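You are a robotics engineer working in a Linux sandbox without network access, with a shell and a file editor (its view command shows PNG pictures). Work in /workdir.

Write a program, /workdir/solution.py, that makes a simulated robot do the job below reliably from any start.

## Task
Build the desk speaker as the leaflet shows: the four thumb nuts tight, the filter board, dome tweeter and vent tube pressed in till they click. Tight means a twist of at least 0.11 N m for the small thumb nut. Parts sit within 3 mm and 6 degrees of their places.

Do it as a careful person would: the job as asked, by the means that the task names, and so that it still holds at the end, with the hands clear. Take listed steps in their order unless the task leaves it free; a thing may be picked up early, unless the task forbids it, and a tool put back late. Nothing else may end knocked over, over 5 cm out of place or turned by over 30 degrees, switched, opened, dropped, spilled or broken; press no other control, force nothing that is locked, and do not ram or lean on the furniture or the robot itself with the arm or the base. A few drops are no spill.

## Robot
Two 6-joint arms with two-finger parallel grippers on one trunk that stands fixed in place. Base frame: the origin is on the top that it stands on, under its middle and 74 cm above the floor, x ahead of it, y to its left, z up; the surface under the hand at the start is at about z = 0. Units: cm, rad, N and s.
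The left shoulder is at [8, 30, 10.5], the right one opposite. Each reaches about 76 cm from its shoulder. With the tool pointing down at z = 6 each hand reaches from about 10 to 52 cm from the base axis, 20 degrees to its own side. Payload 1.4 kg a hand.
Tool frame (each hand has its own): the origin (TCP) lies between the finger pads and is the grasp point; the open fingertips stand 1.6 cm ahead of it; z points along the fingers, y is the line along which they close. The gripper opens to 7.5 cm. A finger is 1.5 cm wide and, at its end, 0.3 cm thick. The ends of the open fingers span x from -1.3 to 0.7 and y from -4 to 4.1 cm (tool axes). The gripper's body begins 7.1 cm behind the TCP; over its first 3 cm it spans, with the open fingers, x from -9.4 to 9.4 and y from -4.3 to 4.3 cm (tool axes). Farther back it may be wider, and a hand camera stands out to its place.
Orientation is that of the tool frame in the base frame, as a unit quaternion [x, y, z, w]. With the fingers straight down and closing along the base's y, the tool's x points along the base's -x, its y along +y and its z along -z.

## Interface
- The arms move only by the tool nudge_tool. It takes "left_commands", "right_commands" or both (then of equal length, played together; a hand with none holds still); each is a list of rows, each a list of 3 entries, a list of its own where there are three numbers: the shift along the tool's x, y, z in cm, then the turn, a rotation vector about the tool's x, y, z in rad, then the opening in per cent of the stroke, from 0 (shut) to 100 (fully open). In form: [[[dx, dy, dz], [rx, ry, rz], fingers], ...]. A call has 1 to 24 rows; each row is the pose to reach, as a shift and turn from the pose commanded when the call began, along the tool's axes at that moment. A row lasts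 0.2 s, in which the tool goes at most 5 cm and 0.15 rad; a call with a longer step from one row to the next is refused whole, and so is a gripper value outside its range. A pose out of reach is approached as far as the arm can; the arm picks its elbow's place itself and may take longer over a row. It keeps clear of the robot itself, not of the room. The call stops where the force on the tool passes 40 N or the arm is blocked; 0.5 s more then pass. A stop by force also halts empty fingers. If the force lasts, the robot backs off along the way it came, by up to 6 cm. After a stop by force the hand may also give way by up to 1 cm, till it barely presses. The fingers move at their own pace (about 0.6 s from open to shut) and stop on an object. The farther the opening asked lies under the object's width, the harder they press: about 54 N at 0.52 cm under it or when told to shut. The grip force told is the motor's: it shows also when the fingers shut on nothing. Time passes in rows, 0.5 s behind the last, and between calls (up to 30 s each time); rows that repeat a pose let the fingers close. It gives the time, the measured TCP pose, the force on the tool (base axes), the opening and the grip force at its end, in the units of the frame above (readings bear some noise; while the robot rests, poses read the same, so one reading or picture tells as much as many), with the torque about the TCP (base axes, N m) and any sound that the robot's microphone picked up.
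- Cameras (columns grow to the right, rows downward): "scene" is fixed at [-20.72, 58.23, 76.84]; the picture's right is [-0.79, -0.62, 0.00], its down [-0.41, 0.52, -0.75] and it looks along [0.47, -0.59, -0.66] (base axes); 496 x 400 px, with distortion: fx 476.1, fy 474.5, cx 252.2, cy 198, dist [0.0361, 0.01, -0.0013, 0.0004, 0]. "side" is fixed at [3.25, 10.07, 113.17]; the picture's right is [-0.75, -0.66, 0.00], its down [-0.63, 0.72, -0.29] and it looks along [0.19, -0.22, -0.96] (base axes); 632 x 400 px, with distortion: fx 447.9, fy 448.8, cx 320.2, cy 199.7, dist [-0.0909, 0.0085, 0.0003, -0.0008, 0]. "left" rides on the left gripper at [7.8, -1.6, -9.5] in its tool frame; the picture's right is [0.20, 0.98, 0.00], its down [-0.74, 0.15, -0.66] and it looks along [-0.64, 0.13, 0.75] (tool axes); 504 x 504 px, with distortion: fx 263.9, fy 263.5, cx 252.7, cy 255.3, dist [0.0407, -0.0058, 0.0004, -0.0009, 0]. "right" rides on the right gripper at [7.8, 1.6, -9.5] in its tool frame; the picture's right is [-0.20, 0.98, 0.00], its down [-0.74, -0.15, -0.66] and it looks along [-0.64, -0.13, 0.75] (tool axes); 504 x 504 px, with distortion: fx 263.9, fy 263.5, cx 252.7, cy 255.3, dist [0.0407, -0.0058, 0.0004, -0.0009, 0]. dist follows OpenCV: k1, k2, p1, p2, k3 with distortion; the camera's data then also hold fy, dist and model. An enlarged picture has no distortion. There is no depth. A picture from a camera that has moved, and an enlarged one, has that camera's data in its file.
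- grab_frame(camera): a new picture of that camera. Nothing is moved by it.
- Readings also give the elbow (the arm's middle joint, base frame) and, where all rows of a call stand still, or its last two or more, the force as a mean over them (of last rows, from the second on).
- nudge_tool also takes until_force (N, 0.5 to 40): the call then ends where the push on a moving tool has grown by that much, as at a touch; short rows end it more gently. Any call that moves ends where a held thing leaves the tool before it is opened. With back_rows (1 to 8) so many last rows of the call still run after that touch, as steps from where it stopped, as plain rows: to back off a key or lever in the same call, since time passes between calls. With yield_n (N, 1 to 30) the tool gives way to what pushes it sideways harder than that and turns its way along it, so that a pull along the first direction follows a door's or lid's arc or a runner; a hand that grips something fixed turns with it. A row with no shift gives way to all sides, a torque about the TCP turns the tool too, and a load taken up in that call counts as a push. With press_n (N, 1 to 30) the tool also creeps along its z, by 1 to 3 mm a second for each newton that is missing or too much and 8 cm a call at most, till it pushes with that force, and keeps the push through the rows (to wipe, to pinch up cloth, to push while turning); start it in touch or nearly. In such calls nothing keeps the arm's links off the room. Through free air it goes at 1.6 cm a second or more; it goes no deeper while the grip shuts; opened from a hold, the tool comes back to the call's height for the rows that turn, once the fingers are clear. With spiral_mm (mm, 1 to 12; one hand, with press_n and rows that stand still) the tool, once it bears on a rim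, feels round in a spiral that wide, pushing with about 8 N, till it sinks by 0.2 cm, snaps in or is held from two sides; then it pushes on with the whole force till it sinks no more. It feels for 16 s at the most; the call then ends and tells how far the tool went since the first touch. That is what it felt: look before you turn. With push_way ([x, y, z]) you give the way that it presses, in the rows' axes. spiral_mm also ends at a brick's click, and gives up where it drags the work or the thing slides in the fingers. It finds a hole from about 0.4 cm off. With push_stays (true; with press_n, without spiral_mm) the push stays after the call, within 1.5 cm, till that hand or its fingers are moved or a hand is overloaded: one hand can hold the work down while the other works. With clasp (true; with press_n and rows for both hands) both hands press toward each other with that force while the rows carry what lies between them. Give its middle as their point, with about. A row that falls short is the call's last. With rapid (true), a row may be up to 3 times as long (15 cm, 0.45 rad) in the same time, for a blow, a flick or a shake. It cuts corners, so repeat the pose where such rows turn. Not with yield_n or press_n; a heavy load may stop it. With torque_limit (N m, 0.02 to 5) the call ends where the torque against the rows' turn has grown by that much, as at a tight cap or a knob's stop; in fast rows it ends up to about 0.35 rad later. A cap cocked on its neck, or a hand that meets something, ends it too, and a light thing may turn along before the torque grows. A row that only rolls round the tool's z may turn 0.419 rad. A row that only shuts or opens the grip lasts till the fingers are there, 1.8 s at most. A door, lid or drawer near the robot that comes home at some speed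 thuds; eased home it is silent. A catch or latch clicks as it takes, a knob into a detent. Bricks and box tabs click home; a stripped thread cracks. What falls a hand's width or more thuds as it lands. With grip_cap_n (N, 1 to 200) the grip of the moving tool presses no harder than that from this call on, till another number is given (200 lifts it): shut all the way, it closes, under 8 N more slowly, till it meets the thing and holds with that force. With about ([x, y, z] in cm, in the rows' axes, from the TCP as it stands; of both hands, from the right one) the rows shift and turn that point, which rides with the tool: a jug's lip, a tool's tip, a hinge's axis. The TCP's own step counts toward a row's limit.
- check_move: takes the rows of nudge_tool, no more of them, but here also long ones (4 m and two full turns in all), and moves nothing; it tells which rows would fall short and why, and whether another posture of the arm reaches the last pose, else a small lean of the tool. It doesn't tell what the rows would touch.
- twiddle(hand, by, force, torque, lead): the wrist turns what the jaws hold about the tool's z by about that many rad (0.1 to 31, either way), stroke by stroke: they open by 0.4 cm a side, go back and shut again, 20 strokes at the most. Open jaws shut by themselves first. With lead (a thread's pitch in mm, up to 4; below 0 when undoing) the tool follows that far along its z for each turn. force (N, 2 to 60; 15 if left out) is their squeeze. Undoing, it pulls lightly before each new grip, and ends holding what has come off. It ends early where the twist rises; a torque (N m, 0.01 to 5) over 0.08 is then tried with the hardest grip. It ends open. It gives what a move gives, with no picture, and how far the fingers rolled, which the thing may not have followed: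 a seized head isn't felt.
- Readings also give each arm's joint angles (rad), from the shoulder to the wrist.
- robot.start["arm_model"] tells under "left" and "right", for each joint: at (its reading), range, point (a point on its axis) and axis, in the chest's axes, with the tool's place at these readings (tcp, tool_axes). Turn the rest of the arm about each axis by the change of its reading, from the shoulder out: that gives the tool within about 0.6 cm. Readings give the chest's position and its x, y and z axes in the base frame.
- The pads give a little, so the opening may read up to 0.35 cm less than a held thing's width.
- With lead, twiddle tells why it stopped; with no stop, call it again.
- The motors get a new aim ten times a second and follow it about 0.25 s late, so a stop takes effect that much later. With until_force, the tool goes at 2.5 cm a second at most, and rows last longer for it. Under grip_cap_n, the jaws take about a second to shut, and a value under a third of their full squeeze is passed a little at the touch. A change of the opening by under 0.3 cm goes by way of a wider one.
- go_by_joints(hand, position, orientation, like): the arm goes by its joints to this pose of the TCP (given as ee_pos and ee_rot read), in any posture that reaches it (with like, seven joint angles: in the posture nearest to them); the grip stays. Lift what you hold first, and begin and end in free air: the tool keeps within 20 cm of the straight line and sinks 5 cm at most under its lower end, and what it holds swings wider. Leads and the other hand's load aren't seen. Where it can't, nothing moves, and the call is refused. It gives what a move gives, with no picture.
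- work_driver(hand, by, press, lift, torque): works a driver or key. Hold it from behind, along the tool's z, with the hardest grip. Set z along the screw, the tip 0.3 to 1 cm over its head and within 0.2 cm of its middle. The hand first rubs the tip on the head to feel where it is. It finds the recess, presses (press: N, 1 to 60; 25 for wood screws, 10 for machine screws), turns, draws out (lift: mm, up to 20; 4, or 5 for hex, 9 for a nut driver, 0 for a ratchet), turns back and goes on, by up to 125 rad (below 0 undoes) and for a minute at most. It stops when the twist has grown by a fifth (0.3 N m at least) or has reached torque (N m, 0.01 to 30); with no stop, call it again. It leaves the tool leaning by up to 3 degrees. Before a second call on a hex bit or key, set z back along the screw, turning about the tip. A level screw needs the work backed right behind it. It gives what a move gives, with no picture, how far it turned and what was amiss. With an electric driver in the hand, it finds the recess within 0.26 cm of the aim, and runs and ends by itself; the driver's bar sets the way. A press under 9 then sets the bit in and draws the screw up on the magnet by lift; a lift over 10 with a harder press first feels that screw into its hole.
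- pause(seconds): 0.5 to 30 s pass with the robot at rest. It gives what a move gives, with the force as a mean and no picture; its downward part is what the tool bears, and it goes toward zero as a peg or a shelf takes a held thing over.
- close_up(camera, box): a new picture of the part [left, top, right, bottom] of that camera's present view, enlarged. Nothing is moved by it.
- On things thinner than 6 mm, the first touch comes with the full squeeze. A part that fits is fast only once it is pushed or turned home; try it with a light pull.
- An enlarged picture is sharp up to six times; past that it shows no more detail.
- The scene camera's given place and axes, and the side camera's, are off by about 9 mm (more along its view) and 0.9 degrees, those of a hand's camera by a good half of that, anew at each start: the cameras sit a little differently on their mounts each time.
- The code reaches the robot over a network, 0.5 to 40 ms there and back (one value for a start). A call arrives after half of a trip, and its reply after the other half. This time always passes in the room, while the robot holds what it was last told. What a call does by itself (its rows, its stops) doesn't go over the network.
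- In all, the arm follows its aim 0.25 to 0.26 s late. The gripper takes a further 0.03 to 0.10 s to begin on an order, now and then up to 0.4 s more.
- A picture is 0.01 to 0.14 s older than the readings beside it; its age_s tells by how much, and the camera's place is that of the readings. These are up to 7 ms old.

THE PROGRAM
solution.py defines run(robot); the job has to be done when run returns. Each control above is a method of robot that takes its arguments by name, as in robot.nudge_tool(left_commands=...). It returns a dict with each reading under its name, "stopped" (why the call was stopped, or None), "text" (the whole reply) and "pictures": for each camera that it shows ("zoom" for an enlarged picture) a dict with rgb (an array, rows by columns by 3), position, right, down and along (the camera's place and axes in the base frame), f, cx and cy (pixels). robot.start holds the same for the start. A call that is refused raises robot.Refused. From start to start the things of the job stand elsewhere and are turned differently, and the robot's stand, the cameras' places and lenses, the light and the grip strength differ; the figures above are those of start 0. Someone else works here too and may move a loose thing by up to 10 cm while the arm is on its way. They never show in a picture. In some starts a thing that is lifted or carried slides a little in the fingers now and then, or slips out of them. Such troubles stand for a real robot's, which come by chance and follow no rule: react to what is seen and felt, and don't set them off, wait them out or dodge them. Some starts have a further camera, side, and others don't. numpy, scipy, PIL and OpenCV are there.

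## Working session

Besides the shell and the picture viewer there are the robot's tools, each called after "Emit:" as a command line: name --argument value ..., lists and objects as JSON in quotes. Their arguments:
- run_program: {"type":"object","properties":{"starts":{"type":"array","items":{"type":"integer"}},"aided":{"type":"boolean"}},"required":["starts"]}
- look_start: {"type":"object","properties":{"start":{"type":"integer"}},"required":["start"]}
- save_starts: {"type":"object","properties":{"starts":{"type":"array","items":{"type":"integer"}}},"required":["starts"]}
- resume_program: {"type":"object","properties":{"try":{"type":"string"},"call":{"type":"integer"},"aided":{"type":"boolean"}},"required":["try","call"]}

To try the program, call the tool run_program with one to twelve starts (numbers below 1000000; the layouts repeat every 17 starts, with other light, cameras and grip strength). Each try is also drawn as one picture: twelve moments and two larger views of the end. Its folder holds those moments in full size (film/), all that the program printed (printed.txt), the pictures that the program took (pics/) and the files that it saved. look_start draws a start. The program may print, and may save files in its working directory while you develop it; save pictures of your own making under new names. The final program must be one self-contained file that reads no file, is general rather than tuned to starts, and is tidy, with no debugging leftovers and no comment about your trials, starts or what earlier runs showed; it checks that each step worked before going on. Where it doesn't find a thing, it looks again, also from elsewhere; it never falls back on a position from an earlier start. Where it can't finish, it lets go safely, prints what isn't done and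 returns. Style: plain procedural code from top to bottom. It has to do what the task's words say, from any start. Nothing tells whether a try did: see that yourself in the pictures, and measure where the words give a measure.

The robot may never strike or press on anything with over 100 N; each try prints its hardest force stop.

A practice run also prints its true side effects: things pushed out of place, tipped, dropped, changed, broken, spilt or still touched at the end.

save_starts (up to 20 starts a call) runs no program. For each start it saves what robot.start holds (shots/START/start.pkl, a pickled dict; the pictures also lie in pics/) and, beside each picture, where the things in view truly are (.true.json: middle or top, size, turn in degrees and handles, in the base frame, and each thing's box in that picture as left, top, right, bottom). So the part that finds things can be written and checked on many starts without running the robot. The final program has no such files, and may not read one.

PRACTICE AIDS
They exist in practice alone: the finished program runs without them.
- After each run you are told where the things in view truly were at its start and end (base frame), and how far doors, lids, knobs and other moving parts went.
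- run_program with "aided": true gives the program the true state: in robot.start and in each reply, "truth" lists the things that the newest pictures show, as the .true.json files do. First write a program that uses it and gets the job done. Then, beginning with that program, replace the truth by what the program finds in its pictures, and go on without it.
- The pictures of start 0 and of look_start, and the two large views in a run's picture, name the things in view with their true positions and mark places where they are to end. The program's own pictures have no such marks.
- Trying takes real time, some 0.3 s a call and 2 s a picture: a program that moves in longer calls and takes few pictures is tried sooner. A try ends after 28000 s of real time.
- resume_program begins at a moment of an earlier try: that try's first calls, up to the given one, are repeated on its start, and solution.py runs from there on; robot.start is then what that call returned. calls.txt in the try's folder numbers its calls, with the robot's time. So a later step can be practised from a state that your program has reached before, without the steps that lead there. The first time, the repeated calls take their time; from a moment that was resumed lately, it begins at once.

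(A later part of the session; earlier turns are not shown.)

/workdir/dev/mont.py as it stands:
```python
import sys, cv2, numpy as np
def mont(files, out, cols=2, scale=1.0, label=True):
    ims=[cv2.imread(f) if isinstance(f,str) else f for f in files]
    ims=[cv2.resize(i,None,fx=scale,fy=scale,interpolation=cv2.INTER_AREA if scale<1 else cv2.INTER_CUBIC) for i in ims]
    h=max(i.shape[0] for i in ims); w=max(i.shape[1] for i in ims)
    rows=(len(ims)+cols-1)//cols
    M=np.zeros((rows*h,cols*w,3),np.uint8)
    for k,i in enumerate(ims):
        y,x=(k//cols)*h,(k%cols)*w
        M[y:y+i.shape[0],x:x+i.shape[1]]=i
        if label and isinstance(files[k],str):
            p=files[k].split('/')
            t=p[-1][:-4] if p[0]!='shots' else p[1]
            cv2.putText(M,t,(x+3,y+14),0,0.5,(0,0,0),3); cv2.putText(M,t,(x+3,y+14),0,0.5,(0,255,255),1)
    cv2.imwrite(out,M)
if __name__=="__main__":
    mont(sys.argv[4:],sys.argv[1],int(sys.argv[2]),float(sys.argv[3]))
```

View /workdir/dev/v/a.png

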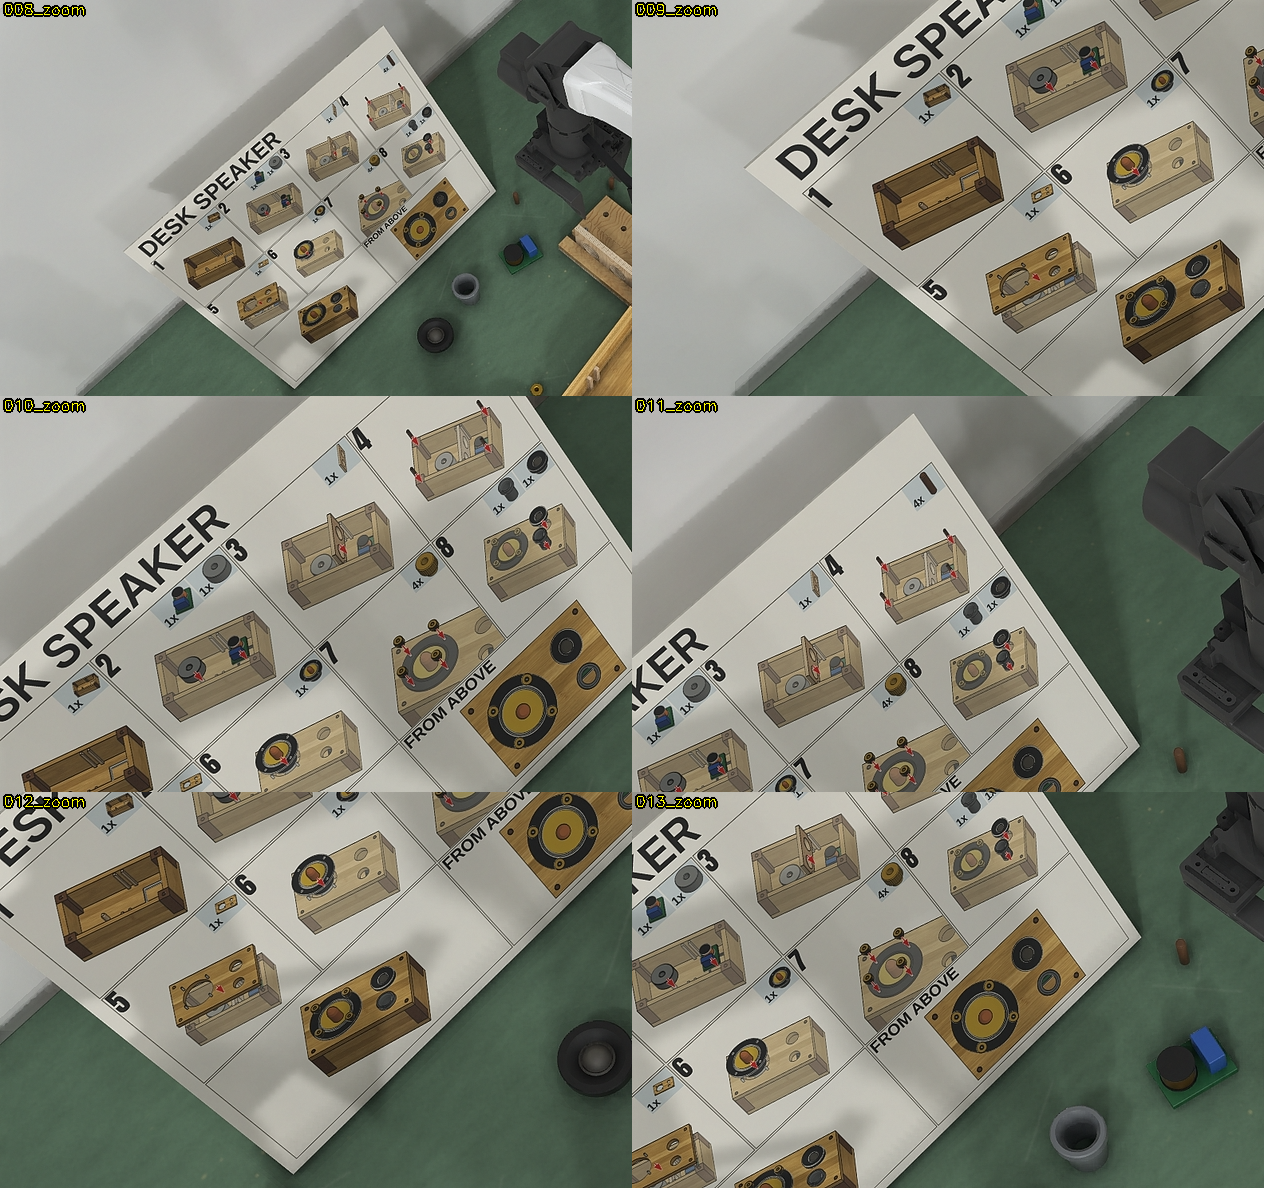

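View /workdir/dev/v/b.png

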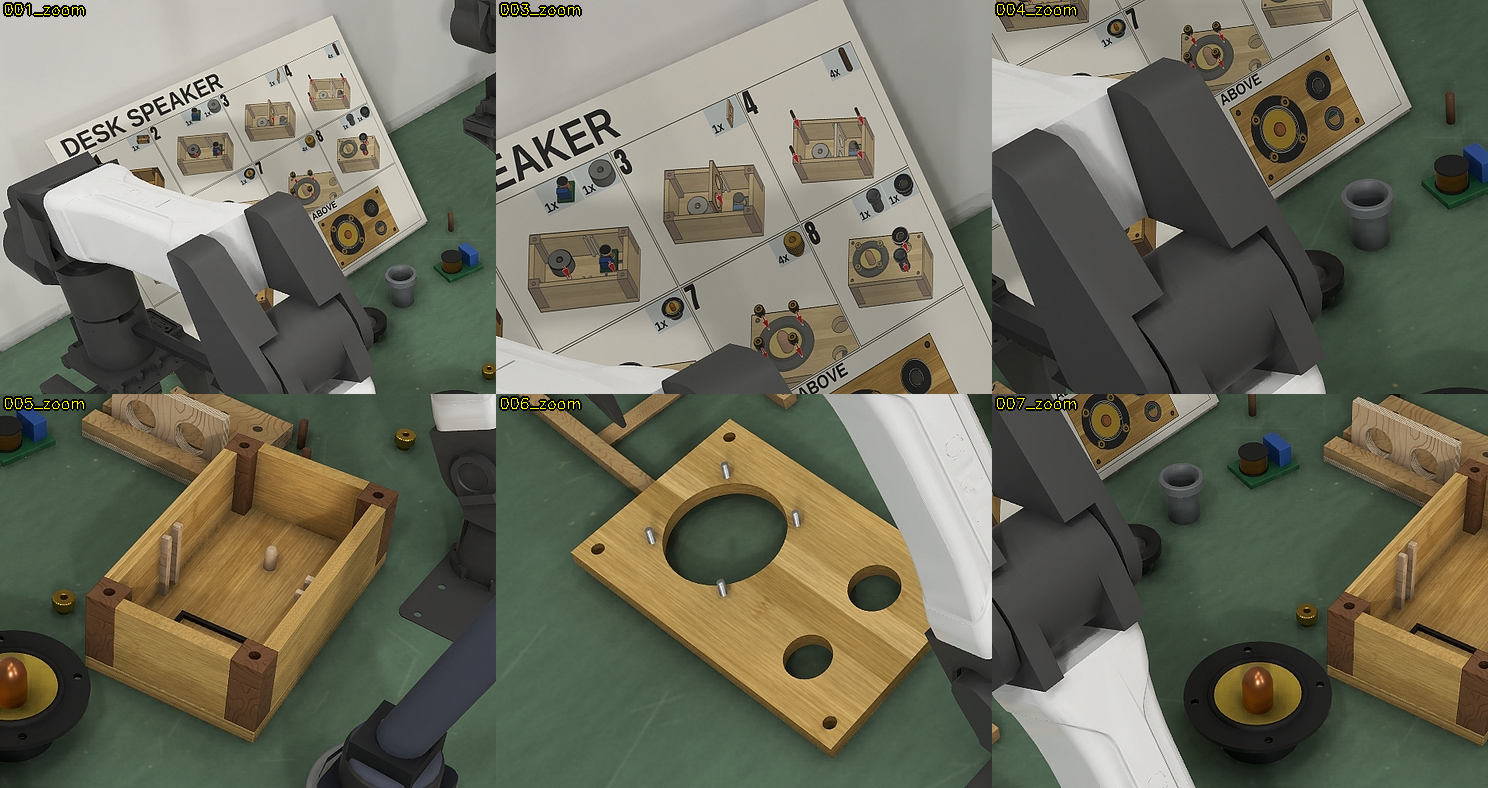

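```bash
cd /workdir; python3 dev/mont.py dev/v/a.png 3 0.9 $(for i in 0 1 2 3 4 5 6 7 8; do echo shots/$i/pics/000_side.png; done);  python3 dev/mont.py dev/v/b.png 3 0.9 $(for i in 9 10 11 12 13 14 15 16; do echo shots/$i/pics/000_side.png; done); cat > /tmp/t.py <<'E'
import json,glob
for i in range(17):
    T=json.load(open(f'shots/{i}/pics/000_scene.true.json'))['things']
    print(i, len(T), ' | '.join(f"{t['name'].split()[-1][:4]} {t['centre'][0]:.0f},{t['centre'][1]:.0f}"+(f" y{t['yaw']:.0f}" if t['name'].split()[-1] in('cabinet','brace','baffle','board','leaflet') else '')+(f" T{t['tilt']}" if t['tilt'] else '') for t in T))
import collections
S=collections.defaultdict(set)
for i in range(17):
    for t in json.load(open(f'shots/{i}/pics/000_scene.true.json'))['things']:
        S[t['name']].add((tuple(t['size']),tuple(t['foot_top_z'])))
for k,v in S.items(): print(k,v)
E
python3 /tmp/t.py
```

```text
0 16 cabi 19,-13 y95 | ring 54,-47 | brac 35,-26 y-90 | dowe 53,-25 | dowe 43,-36 | dowe 26,-34 | baff 29,32 y-177 T3 | driv 25,7 | boar 46,-18 y-16 | nut 30,-4 | nut 51,-34 | nut 19,-40 | nut 48,-44 | twee 46,-1 | tube 47,-9 | leaf 66,-3 y-90
1 16 cabi 32,18 y-176 | ring 51,-2 | brac 35,4 y-90 | dowe 40,-12 | dowe 27,31 | dowe 14,5 | dowe 50,28 | baff 55,60 y-141 T5 | driv 20,42 | boar 50,17 y75 | nut 62,-11 | nut 38,-8 | nut 36,-17 | nut 46,-16 | twee 26,61 | tube 38,33
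2 10 cabi 48,15 y-72 | ring 14,-22 | brac 30,0 y-180 | baff 66,-13 y-178 T3 | driv 76,8 | boar 2,-15 y146 | nut 34,-15 | nut 44,-17 | twee 81,-26 | tube 49,-3
3 16 cabi 16,-4 y78 | ring 44,-46 | brac 30,-20 y-90 | dowe 44,-12 | dowe 37,-13 | dowe 30,11 | dowe 41,-14 | baff 43,29 y-90 | driv 17,19 | boar 46,-28 y-76 | nut 44,-40 | nut 31,-37 | nut 25,-44 | nut 31,-8 | twee 24,34 | tube 46,-4
4 16 cabi 34,24 y-92 | ring 54,-16 | brac 35,4 y-90 | dowe 39,-17 | dowe 41,-10 | dowe 43,32 | dowe 47,-5 | baff 54,60 y-131 T5 | driv 26,47 | boar 19,18 y82 | nut 28,-22 | nut 21,11 | nut 24,2 | nut 47,8 | twee 14,47 | tube 26,9
5 16 cabi 25,2 y-82 | ring 48,-6 | brac 35,-16 y-90 | dowe 41,-37 | dowe 21,-28 | dowe 49,-44 | baff 48,34 y-90 | driv 21,30 | boar 40,10 y-25 | nut 46,-23 | nut 42,-29 | nut 59,-26 | nut 26,-38 | twee 24,44 | tube 50,-30 | leaf 66,4 y-90
6 16 cabi 22,0 y66 | ring 58,-36 | brac 35,-16 y-90 | dowe 51,-6 | dowe 48,-20 | dowe 15,-16 | dowe 50,-27 | baff 51,43 y158 | driv 43,21 | boar 49,0 y-94 | nut 47,-40 | nut 30,-30 | nut 36,-7 | nut 53,-25 | twee 32,23 | tube 54,-17
7 16 cabi 23,-5 y-8 | ring 52,-48 | brac 35,-26 y-90 | dowe 21,-22 | dowe 26,-20 | dowe 37,-45 | dowe 41,-19 | baff 48,24 y-90 | driv 30,14 | boar 61,-42 y-109 | nut 39,-40 | nut 53,-19 | nut 33,-41 | nut 41,-11 | twee 30,30 | tube 48,-36
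8 15 cabi 34,24 y-90 | ring 49,-1 | brac 35,4 y-90 | dowe 17,17 | dowe 19,12 | baff 50,62 y63 | driv 15,44 | boar 50,-17 y-113 | nut 47,-12 | nut 24,-7 | nut 24,8 | nut 27,-23 | twee 48,24 | tube 49,37 | leaf 65,22 y-88
9 16 cabi 19,20 y-128 | ring 2,-16 | brac 17,-4 y-135 | dowe 15,-15 | dowe 6,-3 | dowe 29,-6 | dowe 27,13 | baff 67,23 y-34 | driv 35,35 | boar 34,11 y-48 | nut 35,-7 | nut 20,-22 | nut 28,-15 | nut 18,-26 | twee 59,40 | tube 42,-0
10 16 cabi 34,14 y1 | ring 48,-3 | brac 35,4 y-90 | dowe 18,9 | dowe 50,2 | dowe 32,27 | dowe 48,14 | baff 51,59 y-78 | driv 29,47 | boar 46,-20 y-121 | nut 37,-15 | nut 54,-12 | nut 24,-8 | nut 14,17 | twee 45,28 | tube 28,27
11 16 cabi 32,23 y-87 | ring 53,-5 | brac 35,4 y-90 | dowe 16,19 | dowe 50,15 | dowe 49,30 | dowe 42,25 | baff 48,54 y-90 | driv 24,45 | boar 55,-17 y-119 | nut 50,19 | nut 16,16 | nut 44,17 | nut 30,-15 | twee 28,62 | tube 44,32
12 16 cabi 29,20 y-100 | ring 50,0 | brac 35,4 y-90 | dowe 60,2 | dowe 15,9 | dowe 46,16 | dowe 53,29 | baff 49,62 y-104 | driv 15,43 | boar 50,-20 y133 | nut 51,7 | nut 53,-6 | nut 23,-2 | nut 27,-14 | twee 21,64 | tube 43,24
13 16 cabi 47,-12 y1 | ring 6,-10 | brac 24,-5 y-180 | dowe 49,3 | dowe 27,14 | dowe -6,-5 | dowe 35,-24 | baff 74,-18 y-180 | driv 56,15 | boar 27,-20 y177 | nut -1,-26 | nut 30,3 | nut 31,-8 | nut 11,9 | twee 70,-6 | tube 20,-19
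14 16 cabi 31,26 y5 | ring 33,13 | brac 35,4 y-90 | dowe 58,-18 | dowe 41,13 | dowe 33,-20 | dowe 23,12 | baff 41,66 y-88 T5 | driv 39,46 | boar 46,11 y71 | nut 58,-1 | nut 16,20 | nut 36,-10 | nut 24,8 | twee 15,48 | tube 48,20
15 16 cabi 29,27 y6 | ring 50,-2 | brac 35,4 y-90 | dowe 33,-20 | dowe 41,16 | dowe 42,-22 | dowe 24,5 | baff 54,60 y-167 T5 | driv 28,47 | boar 47,12 y88 | nut 45,-19 | nut 23,-1 | nut 52,-9 | nut 33,-11 | twee 23,64 | tube 47,30
16 16 cabi 25,22 y-143 | ring 44,-22 | brac 35,4 y-90 | dowe 48,13 | dowe 49,-3 | dowe 52,-11 | dowe 44,11 | baff 48,54 y-90 | driv 25,44 | boar 50,21 y161 | nut 33,-21 | nut 41,14 | nut 55,-0 | twee 32,56 | tube 60,-5 | leaf 66,24 y-90
desk speaker cabinet {((23.0, 14.0, 7.2), (0.0, 7.2))}
damping ring {((5.4, 5.4, 2.2), (0.0, 2.2))}
window brace {((0.9, 11.5, 5.9), (0.6, 6.5))}
walnut dowel {((0.8, 0.8, 3.0), (0.0, 3.0))}
front baffle {((23.0, 14.0, 2.6), (0.0, 4.9)), ((23.0, 14.0, 2.6), (0.0, 3.8)), ((23.0, 14.0, 2.6), (0.0, 4.5)), ((23.0, 14.0, 2.6), (1.2, 3.8)), ((23.0, 14.0, 2.6), (0.0, 3.9))}
bass driver {((11.0, 11.0, 7.0), (0.0, 7.0))}
filter board {((4.0, 5.6, 2.6), (0.0, 2.6))}
small thumb nut {((1.8, 1.8, 1.4), (0.0, 1.4))}
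dome tweeter {((5.2, 5.2, 2.7), (0.0, 2.7))}
bass vent tube {((4.0, 4.0, 4.5), (0.0, 4.5))}
leaflet {((42.0, 19.3, 26.5), (0.0, 26.5))}
```

View /workdir/dev/v/a.png

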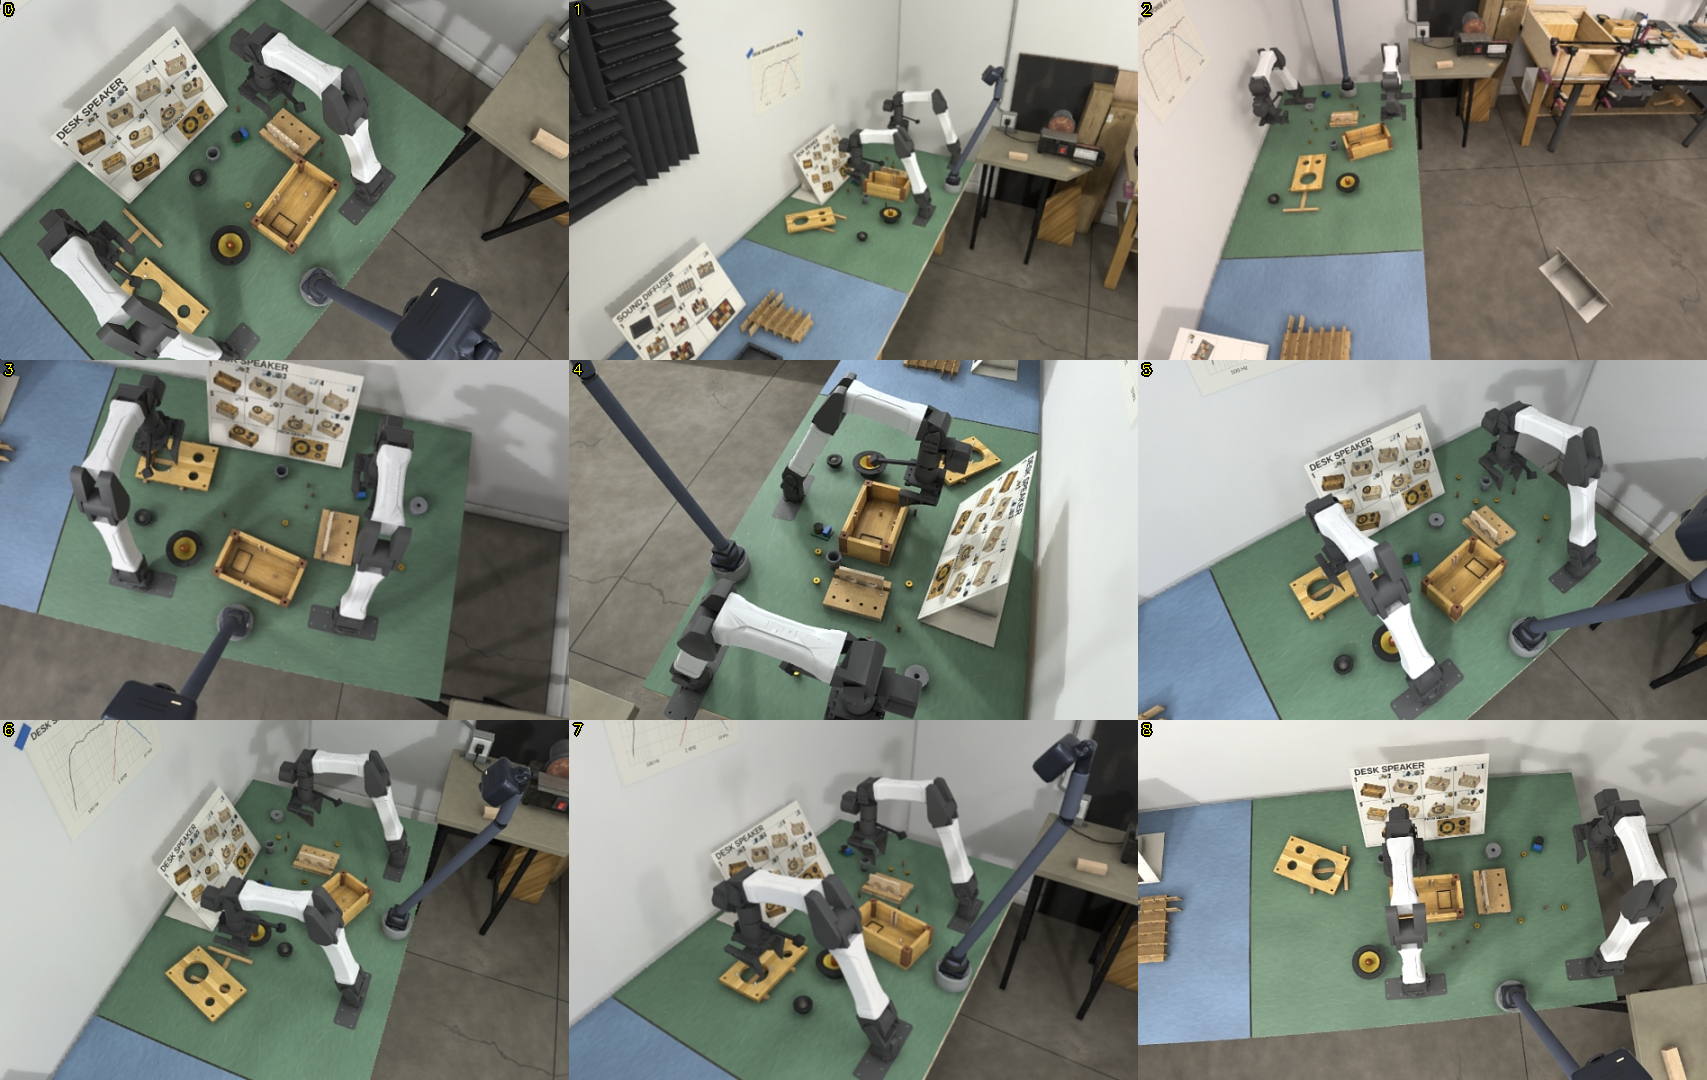

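View /workdir/dev/v/b.png

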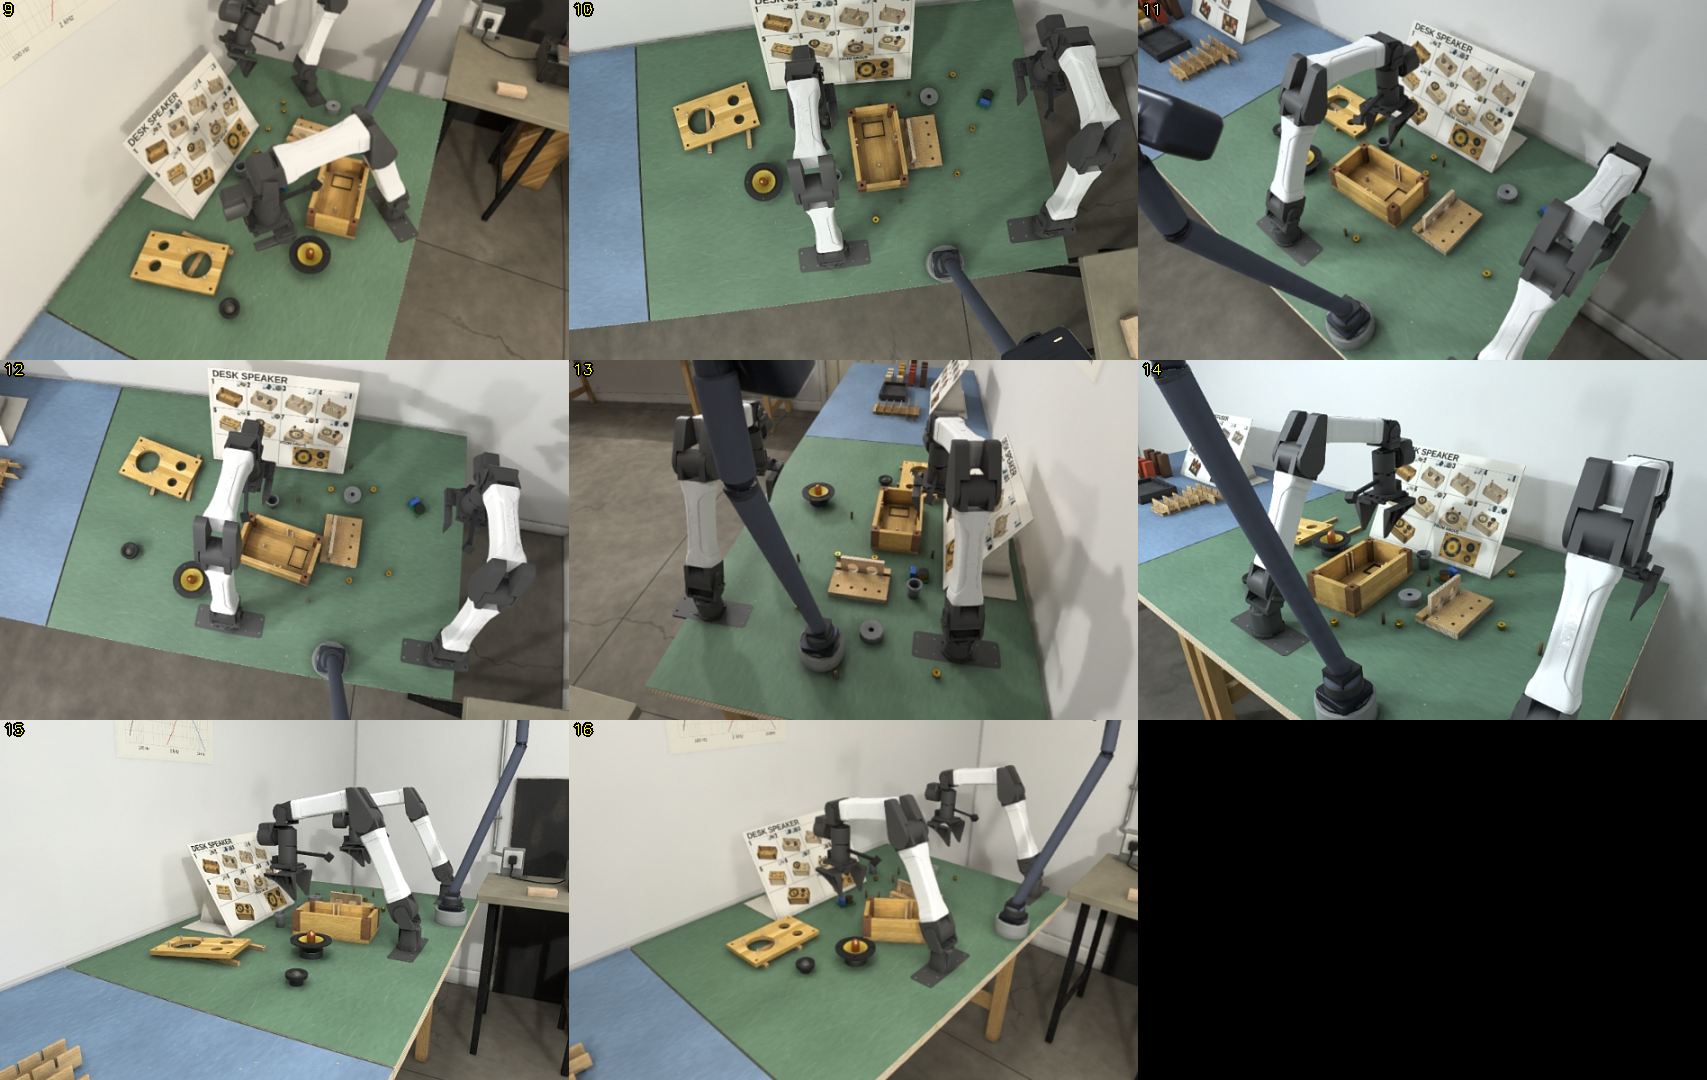

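```bash
cd /workdir; python3 dev/mont.py dev/v/a.png 5 0.75 $(for i in $(seq 0 16); do echo shots/$i/pics/000_scene.png; done); cat > /tmp/t.py <<'E'
import pickle,numpy as np
np.set_printoptions(precision=2,suppress=True,linewidth=200)
for i in range(17):
    s=pickle.load(open(f'shots/{i}/start.pkl','rb'))
    P=s['pictures']
    print(i,s['left_ee_pos'],s['right_ee_pos'],s['arm_model']['left']['point'][0],s['chest position'],'|',*[f"{c} {P[c]['position']} f{P[c]['f']:.0f} {P[c]['rgb'].shape[:2]}" for c in ('scene','side') if c in P],'|',P['left']['f'],P['left']['rgb'].shape[:2], P['left']['dist'][:2],P['right']['f'])
E
python3 /tmp/t.py
```

```text
0 [39.66, 29.63, 11.72] [39.7, -29.66, 12.24] [6.0, 30.0, -4.09] [-0.01, 0.01, 10.51] | scene [-20.72  58.23  76.84] f476 (400, 496) side [  3.25  10.07 113.17] f448 (400, 632) | 263.9 (504, 504) [ 0.04 -0.01] 263.9
1 [39.61, 29.65, 11.68] [39.68, -29.65, 12.22] [6.0, 30.0, -4.09] [-0.01, 0.01, 10.51] | scene [-10.82 -28.06  98.46] f488 (400, 496) side [-42.25 206.92 129.96] f491 (400, 632) | 263.9 (504, 504) [ 0.04 -0.01] 263.9
2 [39.73, 29.64, 11.9] [39.63, -29.68, 12.42] [6.0, 30.0, -4.09] [-0.01, -0.01, 10.51] | scene [203.87  34.67  63.4 ] f304 (400, 496) side [162.95  37.95 111.88] f335 (400, 632) | 263.9 (504, 504) [ 0.04 -0.01] 263.9
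3 [39.67, 29.68, 11.36] [39.89, -29.69, 12.12] [6.0, 30.0, -4.09] [-0.01, -0.01, 10.49] | scene [-26.97  42.49  91.89] f425 (400, 496) side [  3.51 -14.39 116.2 ] f444 (400, 632) | 263.9 (504, 504) [ 0.04 -0.01] 263.9
4 [39.83, 29.7, 11.69] [39.68, -29.64, 12.18] [6.0, 30.0, -4.09] [-0.01, -0.02, 10.5] | scene [-29.95 -26.18  94.86] f537 (400, 496) side [ 51.48 -52.48  94.82] f474 (400, 632) | 263.9 (504, 504) [ 0.04 -0.01] 263.9
5 [39.72, 29.66, 10.56] [39.64, -29.62, 12.22] [6.0, 30.0, -4.09] [-0.02, -0.01, 10.5] | scene [-10.09 -86.85 108.62] f537 (400, 496) side [-9.14 43.28 96.98] f394 (400, 632) | 263.9 (504, 504) [ 0.04 -0.01] 263.9
6 [39.86, 29.68, 12.32] [39.66, -29.67, 12.22] [6.0, 30.0, -4.09] [0.02, 0.01, 10.5] | scene [ -5.59  23.75 114.88] f537 (400, 496) side [  3.93  89.44 127.  ] f491 (400, 632) | 263.9 (504, 504) [ 0.04 -0.01] 263.9
7 [39.59, 29.65, 11.68] [39.67, -29.67, 12.21] [6.0, 30.0, -4.09] [0.01, -0.0, 10.51] | scene [-41.5  -92.92  89.21] f537 (400, 496) side [-19.35  86.87  95.11] f491 (400, 632) | 263.9 (504, 504) [ 0.04 -0.01] 263.9
8 [39.72, 29.66, 11.66] [39.69, -29.69, 12.19] [6.0, 30.0, -4.09] [-0.01, -0.01, 10.49] | scene [ 53.71 -69.26 125.74] f537 (400, 496) side [  5.43  28.21 125.24] f419 (400, 632) | 263.9 (504, 504) [ 0.04 -0.01] 263.9
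9 [39.67, 29.64, 12.94] [30.57, -29.67, 17.88] [6.0, 30.0, -4.09] [-0.0, 0.0, 10.49] | scene [-34.91  18.67  98.71] f537 (400, 496) side [56.6  74.12 95.8 ] f422 (400, 632) | 263.9 (504, 504) [ 0.04 -0.01] 263.9
10 [39.78, 29.66, 11.04] [39.76, -29.66, 12.15] [6.0, 30.0, -4.09] [0.03, -0.02, 10.5] | scene [ 46.55 -46.06  99.06] f537 (400, 496) side [  6.8   22.41 123.65] f482 (400, 632) | 263.9 (504, 504) [ 0.04 -0.01] 263.9
11 [39.7, 29.61, 11.67] [39.76, -29.69, 12.15] [6.0, 30.0, -4.09] [0.01, -0.0, 10.49] | scene [ 59.41 -43.42  92.78] f451 (400, 496) side [-18.66 -37.67  92.87] f491 (400, 632) | 263.9 (504, 504) [ 0.04 -0.01] 263.9
12 [39.45, 29.66, 11.91] [39.7, -29.67, 12.36] [6.0, 30.0, -4.09] [0.02, 0.0, 10.51] | scene [ 52.05 -36.31 104.01] f482 (400, 496) side [ -0.49  11.13 119.88] f453 (400, 632) | 263.9 (504, 504) [ 0.04 -0.01] 263.9
13 [39.65, 29.65, 11.75] [38.75, -22.09, 12.31] [6.0, 30.0, -4.09] [-0.0, 0.01, 10.47] | scene [-29.76  47.11  72.86] f513 (400, 496) side [-41.82 -15.13  72.77] f401 (400, 632) | 263.9 (504, 504) [ 0.04 -0.01] 263.9
14 [39.67, 29.67, 11.73] [39.77, -29.65, 12.2] [6.0, 30.0, -4.09] [-0.0, 0.01, 10.51] | scene [ 38.   -46.63  92.03] f486 (400, 496) side [-34.7  -41.81  57.67] f491 (400, 632) | 263.9 (504, 504) [ 0.04 -0.01] 263.9
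15 [39.68, 29.7, 11.7] [39.72, -29.71, 12.19] [6.0, 30.0, -4.09] [0.01, -0.01, 10.49] | scene [ 10.84 -57.9   83.91] f493 (400, 496) side [-20.21 144.81  43.14] f491 (400, 632) | 263.9 (504, 504) [ 0.04 -0.01] 263.9
16 [39.72, 29.69, 11.71] [39.65, -29.67, 12.18] [6.0, 30.0, -4.09] [0.01, 0.01, 10.49] | scene [ 66.92 -89.42  91.02] f537 (400, 496) side [-43.23 116.62  69.73] f491 (400, 632) | 263.9 (504, 504) [ 0.04 -0.01] 263.9
```

View /workdir/dev/v/a.png

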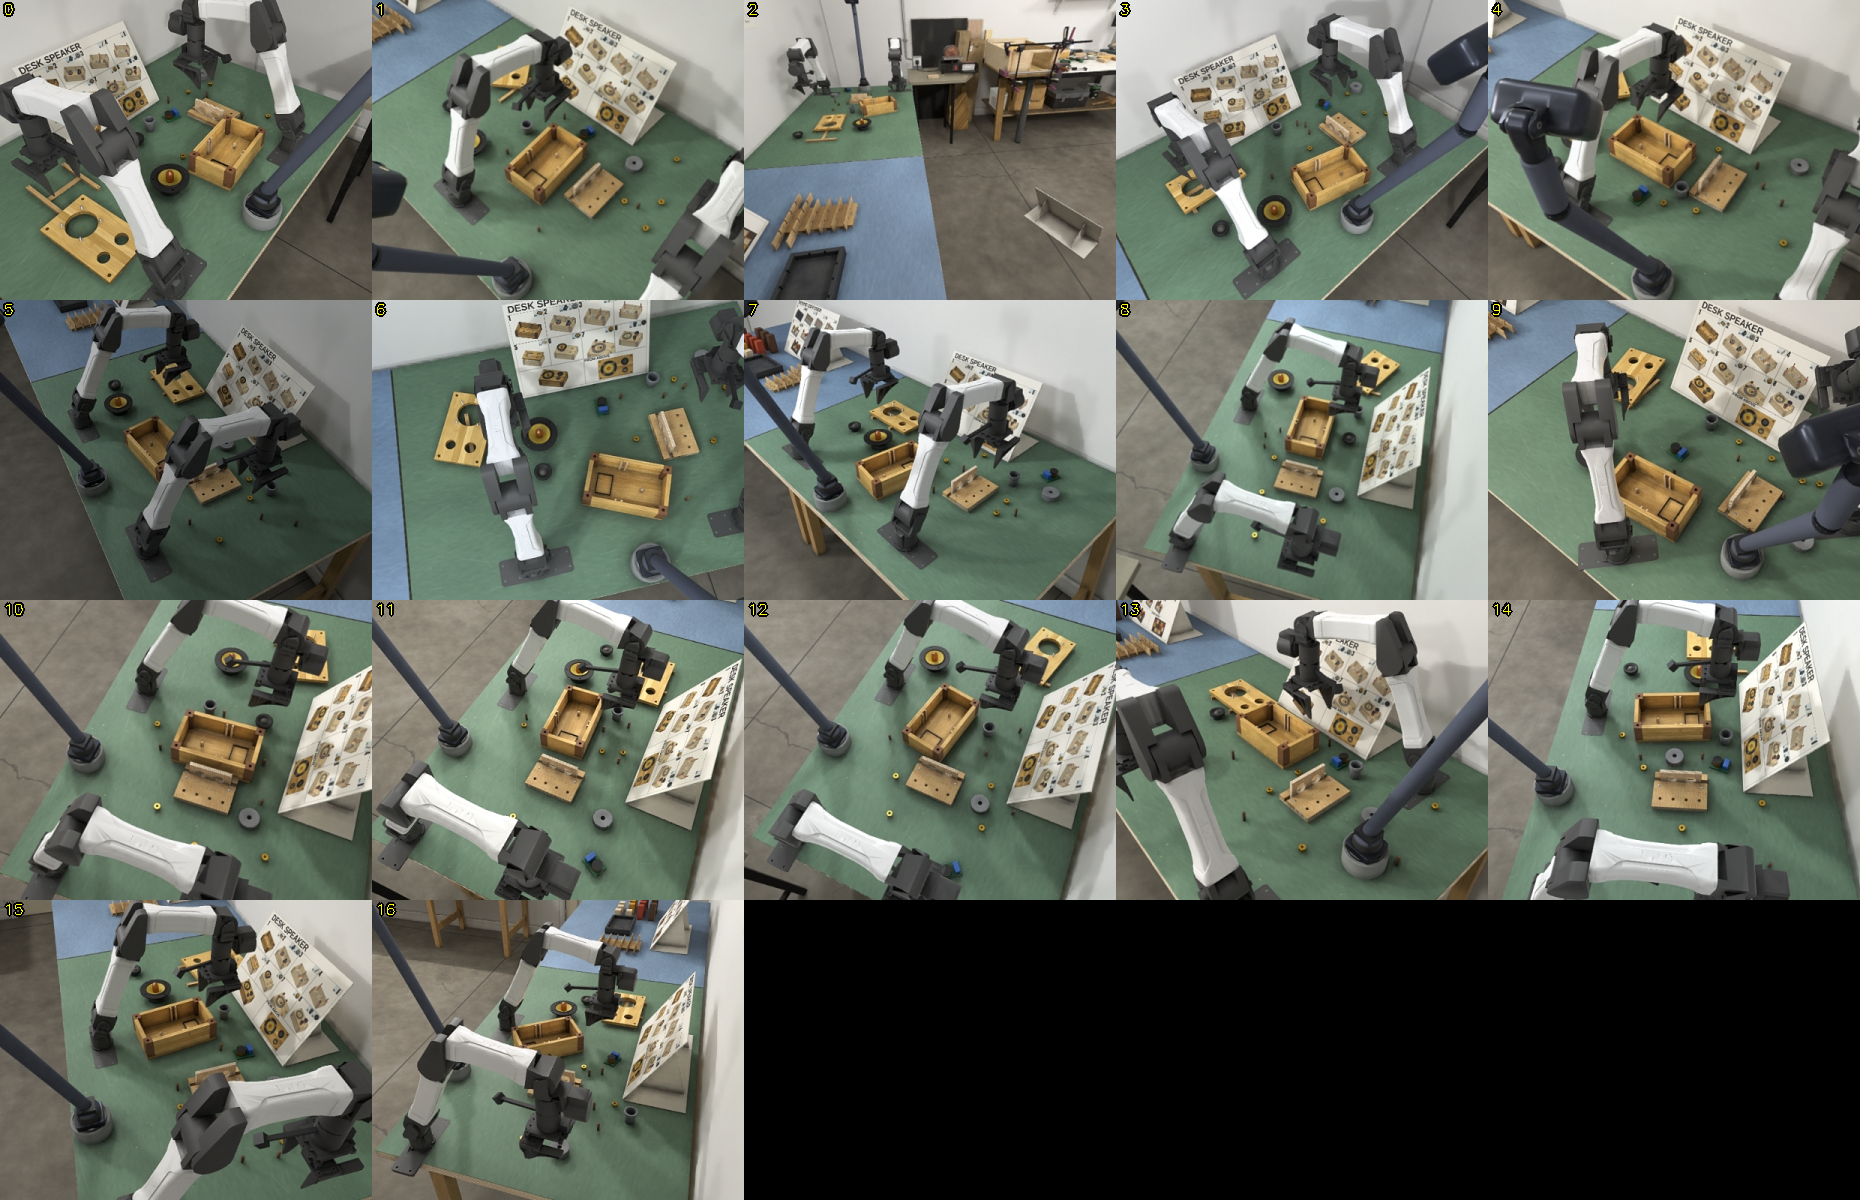

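```bash
cd /workdir
cat > /tmp/k.py <<'E'
import pickle,numpy as np
from scipy.spatial.transform import Rotation as Rot
np.set_printoptions(precision=3,suppress=True,linewidth=200)
for st in (0,9,13):
  s=pickle.load(open(f'shots/{st}/start.pkl','rb'))
  for h in ('left','right'):
    m=s['arm_model'][h]
    def fk(q):
        T=np.eye(4); pts=[];ax=[]
        for i in range(7):
            a=np.array(m['axis'][i]);p=np.array(m['point'][i])+[0,0,10.5]
            pts.append(T[:3,:3]@p+T[:3,3]); ax.append(T[:3,:3]@a)
            if i==2: continue
            R=Rot.from_rotvec(a/np.linalg.norm(a)*(q[i]-m['at'][i])).as_matrix()
            A=np.eye(4);A[:3,:3]=R;A[:3,3]=p-R@p
            T=T@A
        return np.array(pts),np.array(ax),T[:3,:3]@(np.array(m['tcp'])+[0,0,10.5])+T[:3,3],T[:3,:3]@np.array(m['tool_axes']).T
    p,a,t,R=fk([0,0,0,np.pi/2,np.pi/2,np.pi/2,0])
    print(st,h,m['at']);print(np.c_[p,a]);print(t);print(R)
E
python3 /tmp/k.py | head -60
```

```text
0 left [0.00716, 0.4393, 0.0, 1.31999, 1.39714, 1.56539, 0.00681]
[[ 6.    30.     6.41   0.     0.    -1.   ]
 [ 8.    29.994 10.5    0.     1.     0.   ]
 [ 8.    29.994 10.5    0.     0.     0.   ]
 [ 7.999 29.995 36.907  0.     1.     0.   ]
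 [32.5   29.996 42.904  0.     1.     0.   ]
 [36.45  30.003 35.502  1.    -0.    -0.   ]
 [32.492 30.003 31.973  0.     0.     1.   ]]
[28.097 30.001 18.876]
[[-1.  0. -0.]
 [ 0.  1. -0.]
 [ 0.  0. -1.]]
0 right [0.0075, 0.45012, 0.0, 1.28578, 1.42855, 1.56643, 0.00698]
[[  6.    -30.      6.41    0.      0.      1.   ]
 [  8.    -29.995  10.5     0.      1.      0.   ]
 [  8.    -29.995  10.5     0.      0.      0.   ]
 [  8.004 -30.001  36.902   0.      1.     -0.   ]
 [ 32.501 -30.     42.909   0.      1.     -0.   ]
 [ 36.451 -29.998  35.508  -1.     -0.     -0.   ]
 [ 32.501 -30.003  31.976   0.      0.     -1.   ]]
[ 28.099 -30.006  18.872]
[[-1. -0.  0.]
 [-0.  1.  0.]
 [-0. -0. -1.]]
9 left [0.00733, 0.44436, 0.0, 1.26554, 1.4474, 1.56608, 0.00698]
[[ 6.    30.     6.41   0.     0.    -1.   ]
 [ 8.    29.995 10.5   -0.     1.     0.   ]
 [ 8.    29.995 10.5    0.     0.     0.   ]
 [ 8.    29.998 36.904 -0.     1.    -0.   ]
 [32.496 30.001 42.898 -0.     1.    -0.   ]
 [36.453 30.    35.5    1.     0.     0.   ]
 [32.498 29.997 31.967 -0.    -0.     1.   ]]
[28.103 30.006 18.876]
[[-1.  0.  0.]
 [-0.  1.  0.]
 [-0.  0. -1.]]
9 right [0.01082, -0.37071, 0.0, 1.94255, 1.07041, 1.56818, 0.0089]
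[[  6.    -30.      6.41    0.      0.      1.   ]
 [  8.    -30.002  10.5    -0.      1.      0.   ]
 [  8.    -30.002  10.5     0.      0.      0.   ]
 [  7.995 -29.997  36.905  -0.      1.      0.   ]
 [ 32.501 -29.993  42.901  -0.      1.      0.   ]
 [ 36.452 -29.999  35.506  -1.     -0.     -0.   ]
 [ 32.5   -29.999  31.977   0.      0.     -1.   ]]
[ 28.099 -29.999  18.875]
[[-1. -0.  0.]
 [-0.  1.  0.]
 [-0.  0. -1.]]
13 left [0.00768, 0.4393, 0.0, 1.31982, 1.39783, 1.56696, 0.00698]
[[ 6.    30.     6.41   0.     0.    -1.   ]
 [ 8.    29.995 10.5    0.     1.     0.   ]
 [ 8.    29.995 10.5    0.     0.     0.   ]
 [ 7.999 30.002 36.907  0.     1.     0.   ]
 [32.499 29.995 42.91   0.     1.    -0.   ]
 [36.444 29.995 35.51   1.    -0.     0.   ]
 [32.497 29.998 31.979 -0.    -0.     1.   ]]
[28.098 30.003 18.879]
[[-1. -0.  0.]
 [ 0.  1.  0.]
 [-0.  0. -1.]]
```

```bash
cd /workdir; cat > dev/kin.py <<'E'
import numpy as np, cv2
from scipy.spatial.transform import Rotation

BASE = {"left": np.array([6.0, 30.0, 10.5]), "right": np.array([6.0, -30.0, 10.5])}
SIGN = {"left": np.array([-1, 1, 1, 1, 1, 1.0]), "right": np.array([1, 1, 1, 1, -1, -1.0])}
LOW = np.array([-2.583, -1.536, 0.035, -1.536, 0.035, -2.059])
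HIGH = np.array([3.019, 2.059, 3.054, 1.536, 3.107, 2.059])
DOWN = np.diag([-1.0, 1.0, -1.0])
def rx(a):
    c, s = np.cos(a), np.sin(a); return np.array([[1, 0, 0], [0, c, -s], [0, s, c]])
def ry(a):
    c, s = np.cos(a), np.sin(a); return np.array([[c, 0, s], [0, 1, 0], [-s, 0, c]])
def rz(a):
    c, s = np.cos(a), np.sin(a); return np.array([[c, -s, 0], [s, c, 0], [0, 0, 1]])
def pose(R, p):
    T = np.eye(4); T[:3, :3] = R; T[:3, 3] = p; return T
def inv(T):
    return pose(T[:3, :3].T, -T[:3, :3].T @ T[:3, 3])
def rotvec(R): return Rotation.from_matrix(R).as_rotvec()
def rotmat(v): return Rotation.from_rotvec(v).as_matrix()
def joints(r, hand):
    return np.delete(np.array(r[hand + "_joint angles"], float), 2)
def fk(hand, q, links=False):
    s = SIGN[hand]
    R1 = rz(s[0] * q[0]); p2 = BASE[hand] + R1 @ [2, 0, 0]
    R2 = R1 @ ry(q[1]); p3 = p2 + R2 @ [0, 0, 26.405]
    R3 = R2 @ ry(q[2] - np.pi / 2); p4 = p3 + R3 @ [24.5, 0, 6.0]
    R4 = R3 @ ry(q[3] - np.pi / 2); p5 = p4 + R4 @ [0, 0, -7.4]
    R5 = R4 @ rx(s[4] * (q[4] - np.pi / 2))
    R6 = R5 @ rz(s[5] * q[5])
    T = pose(R6 @ DOWN, p5 + R6 @ [-4.4, 0, -16.63])
    if links:
        return T, np.array([BASE[hand], p2, p3, p4, p5, p5]), np.array([R1[:, 2] * s[0], R1[:, 1], R1[:, 1], R1[:, 1], R4[:, 0] * s[4], R5[:, 2] * s[5]])
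    return T
def ik(hand, T):
    s = SIGN[hand]
    R6 = T[:3, :3] @ DOWN
    w = T[:3, 3] - R6 @ [-4.4, 0, -16.63] - BASE[hand]
    yaw = np.arctan2(w[1], w[0])
    M = rz(-yaw) @ R6
    side = -np.arcsin(np.clip(M[1, 2], -1, 1))
    pitch = np.arctan2(M[0, 2], M[2, 2])
    roll = np.arctan2(M[1, 0], M[1, 1])
    a = np.hypot(w[0], w[1]) - 2 + 7.4 * np.sin(pitch); b = w[2] + 7.4 * np.cos(pitch)
    l1, l2, d = 26.405, np.hypot(24.5, 6.0), np.hypot(a, b)
    c = (d * d - l1 * l1 - l2 * l2) / (2 * l1 * l2)
    bend = np.arccos(np.clip(c, -1, 1))
    q2 = np.arctan2(a, b) - np.arctan2(l2 * np.sin(bend), l1 + l2 * np.cos(bend))
    q3 = bend + np.arctan2(6.0, 24.5)
    q = np.array([s[0] * yaw, q2, q3, pitch + np.pi - q2 - q3, np.pi / 2 + s[4] * side, s[5] * roll])
    margin = min((q - LOW).min(), (HIGH - q).min(), (1 - abs(c)) * 5)
    return q, margin
def tool(r, hand):
    return pose(Rotation.from_quat(r[hand + "_ee_rot"]).as_matrix(), r[hand + "_ee_pos"])
E
cat > /tmp/k.py <<'E'
import sys; sys.path.insert(0,'dev')
from kin import *
import pickle
np.set_printoptions(precision=3,suppress=True,linewidth=200)
for st in (0,9,13):
  s=pickle.load(open(f'shots/{st}/start.pkl','rb'))
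  for h in ('left','right'):
    q=np.delete(s['arm_model'][h]['at'],2); T=fk(h,q); print(T[:3,3]-tool(s,h)[:3,3], rotvec(T[:3,:3].T@tool(s,h)[:3,:3]), ik(h,T)[0]-q)
for h in ('left','right'):
  q=np.array([.3,.5,1.5,.7,1.2,.8]); print(ik(h,fk(h,q)))
for tilt in (0,10,20,30,45,60,80):
  for roll in (0,60,90,115):
    out=[]
    for z in (2,6,10,14,18,22,26,30):
        ok=[r for r in np.arange(0,80,.5) if ik('right',pose(ry(-np.radians(tilt))@rz(np.radians(roll))@DOWN,[6+r,-30,z]))[1]>0.02]
        out.append(f"{min(ok):4.0f}-{max(ok):2.0f}" if ok else '   --  ')
    print(tilt,roll,*out)
E
python3 /tmp/k.py
```

```text
[0.003 0.009 0.019] [ 0.001  0.001 -0.   ] [ 0. -0.  0.  0.  0.  0.]
[-0.009  0.016  0.004] [ 0.    -0.001  0.   ] [ 0. -0.  0. -0.  0.  0.]
[-0.002  0.004 -0.012] [ 0.001  0.    -0.   ] [-0. -0.  0. -0.  0. -0.]
[0.012 0.019 0.003] [0.001 0.    0.   ] [0. 0. 0. 0. 0. 0.]
[ 0.    -0.003 -0.004] [ 0.     0.001 -0.001] [-0.  0. -0.  0.  0. -0.]
[ 0.004  0.    -0.013] [-0.001  0.     0.001] [ 0.  0. -0. -0.  0.  0.]
(array([0.3, 0.5, 1.5, 0.7, 1.2, 0.8]), np.float64(0.8360000000000005))
(array([0.3, 0.5, 1.5, 0.7, 1.2, 0.8]), np.float64(0.8360000000000005))
0 0    0-46    1-44    4-40   10-36    --      --      --      --  
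0 60    0-48    2-46    6-42   11-38    --      --      --      --  
0 90    0-50    2-48    8-45   13-40    --      --      --      --  
0 115    0-52    5-50   10-46   15-42    --      --      --      --  
10 0    0-50    2-49    4-47    8-44   13-38    --      --      --  
10 60    0-53    2-52    6-49    9-46   14-40    --      --      --  
10 90    0-55    4-54    7-52   10-48   16-44   28-31    --      --  
10 115    0-57    6-56    8-54   12-50   17-46   27-36    --      --  
20 0    2-55    2-54    4-52    6-50   10-46   14-41    --      --  
20 60    0-57    4-56    6-54    8-52   11-49   16-44   26-34    --  
20 90    0-60    6-58    8-56   10-54   12-52   16-47   24-39    --  
20 115    0-62    0-60   10-58   11-56   14-54   18-50   24-42    --  
30 0    6-60    5-58    5-56    5-54    8-52   10-48   15-44   26-33
30 60    0-62    7-60    8-58    9-56   10-54   12-51   16-47   24-39
30 90    0-64    8-62   10-61   10-59   12-56   14-54   17-50   22-44
30 115    0-66    0-64   11-63   12-61   13-59   15-56   18-52   22-48
45 0   13-66   10-65    9-64    9-62    9-59    9-56    9-53   12-48
45 60    0-68   10-66   11-66   12-64   12-62   12-59   14-56   15-52
45 90    0-70   10-68   12-68   13-66   14-64   14-62   15-58   16-55
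45 115    0-71    0-70   13-69   14-68   14-66   15-64   16-61   17-58
60 0   26-72   18-70   16-70   12-68   12-66   12-64   12-62   12-58
60 60    0-72   13-72   14-71   14-70   14-68   14-66   15-64   16-60
60 90    0-74    2-74   14-72   14-72   15-70   16-68   16-66   16-63
60 115    0-75    0-74   15-74   16-73   16-72   16-70   16-68   17-66
80 0   36-76   33-76   30-76   22-75   20-74   16-72   16-70   16-68
80 60    4-76    6-76   16-76   16-76   16-74   16-74   16-72   16-70
80 90    0-76    1-77   15-76   16-76   16-76   16-74   17-73   17-71
80 115    0-77    0-77    6-77   16-77   17-76   17-76   17-74   17-72
```

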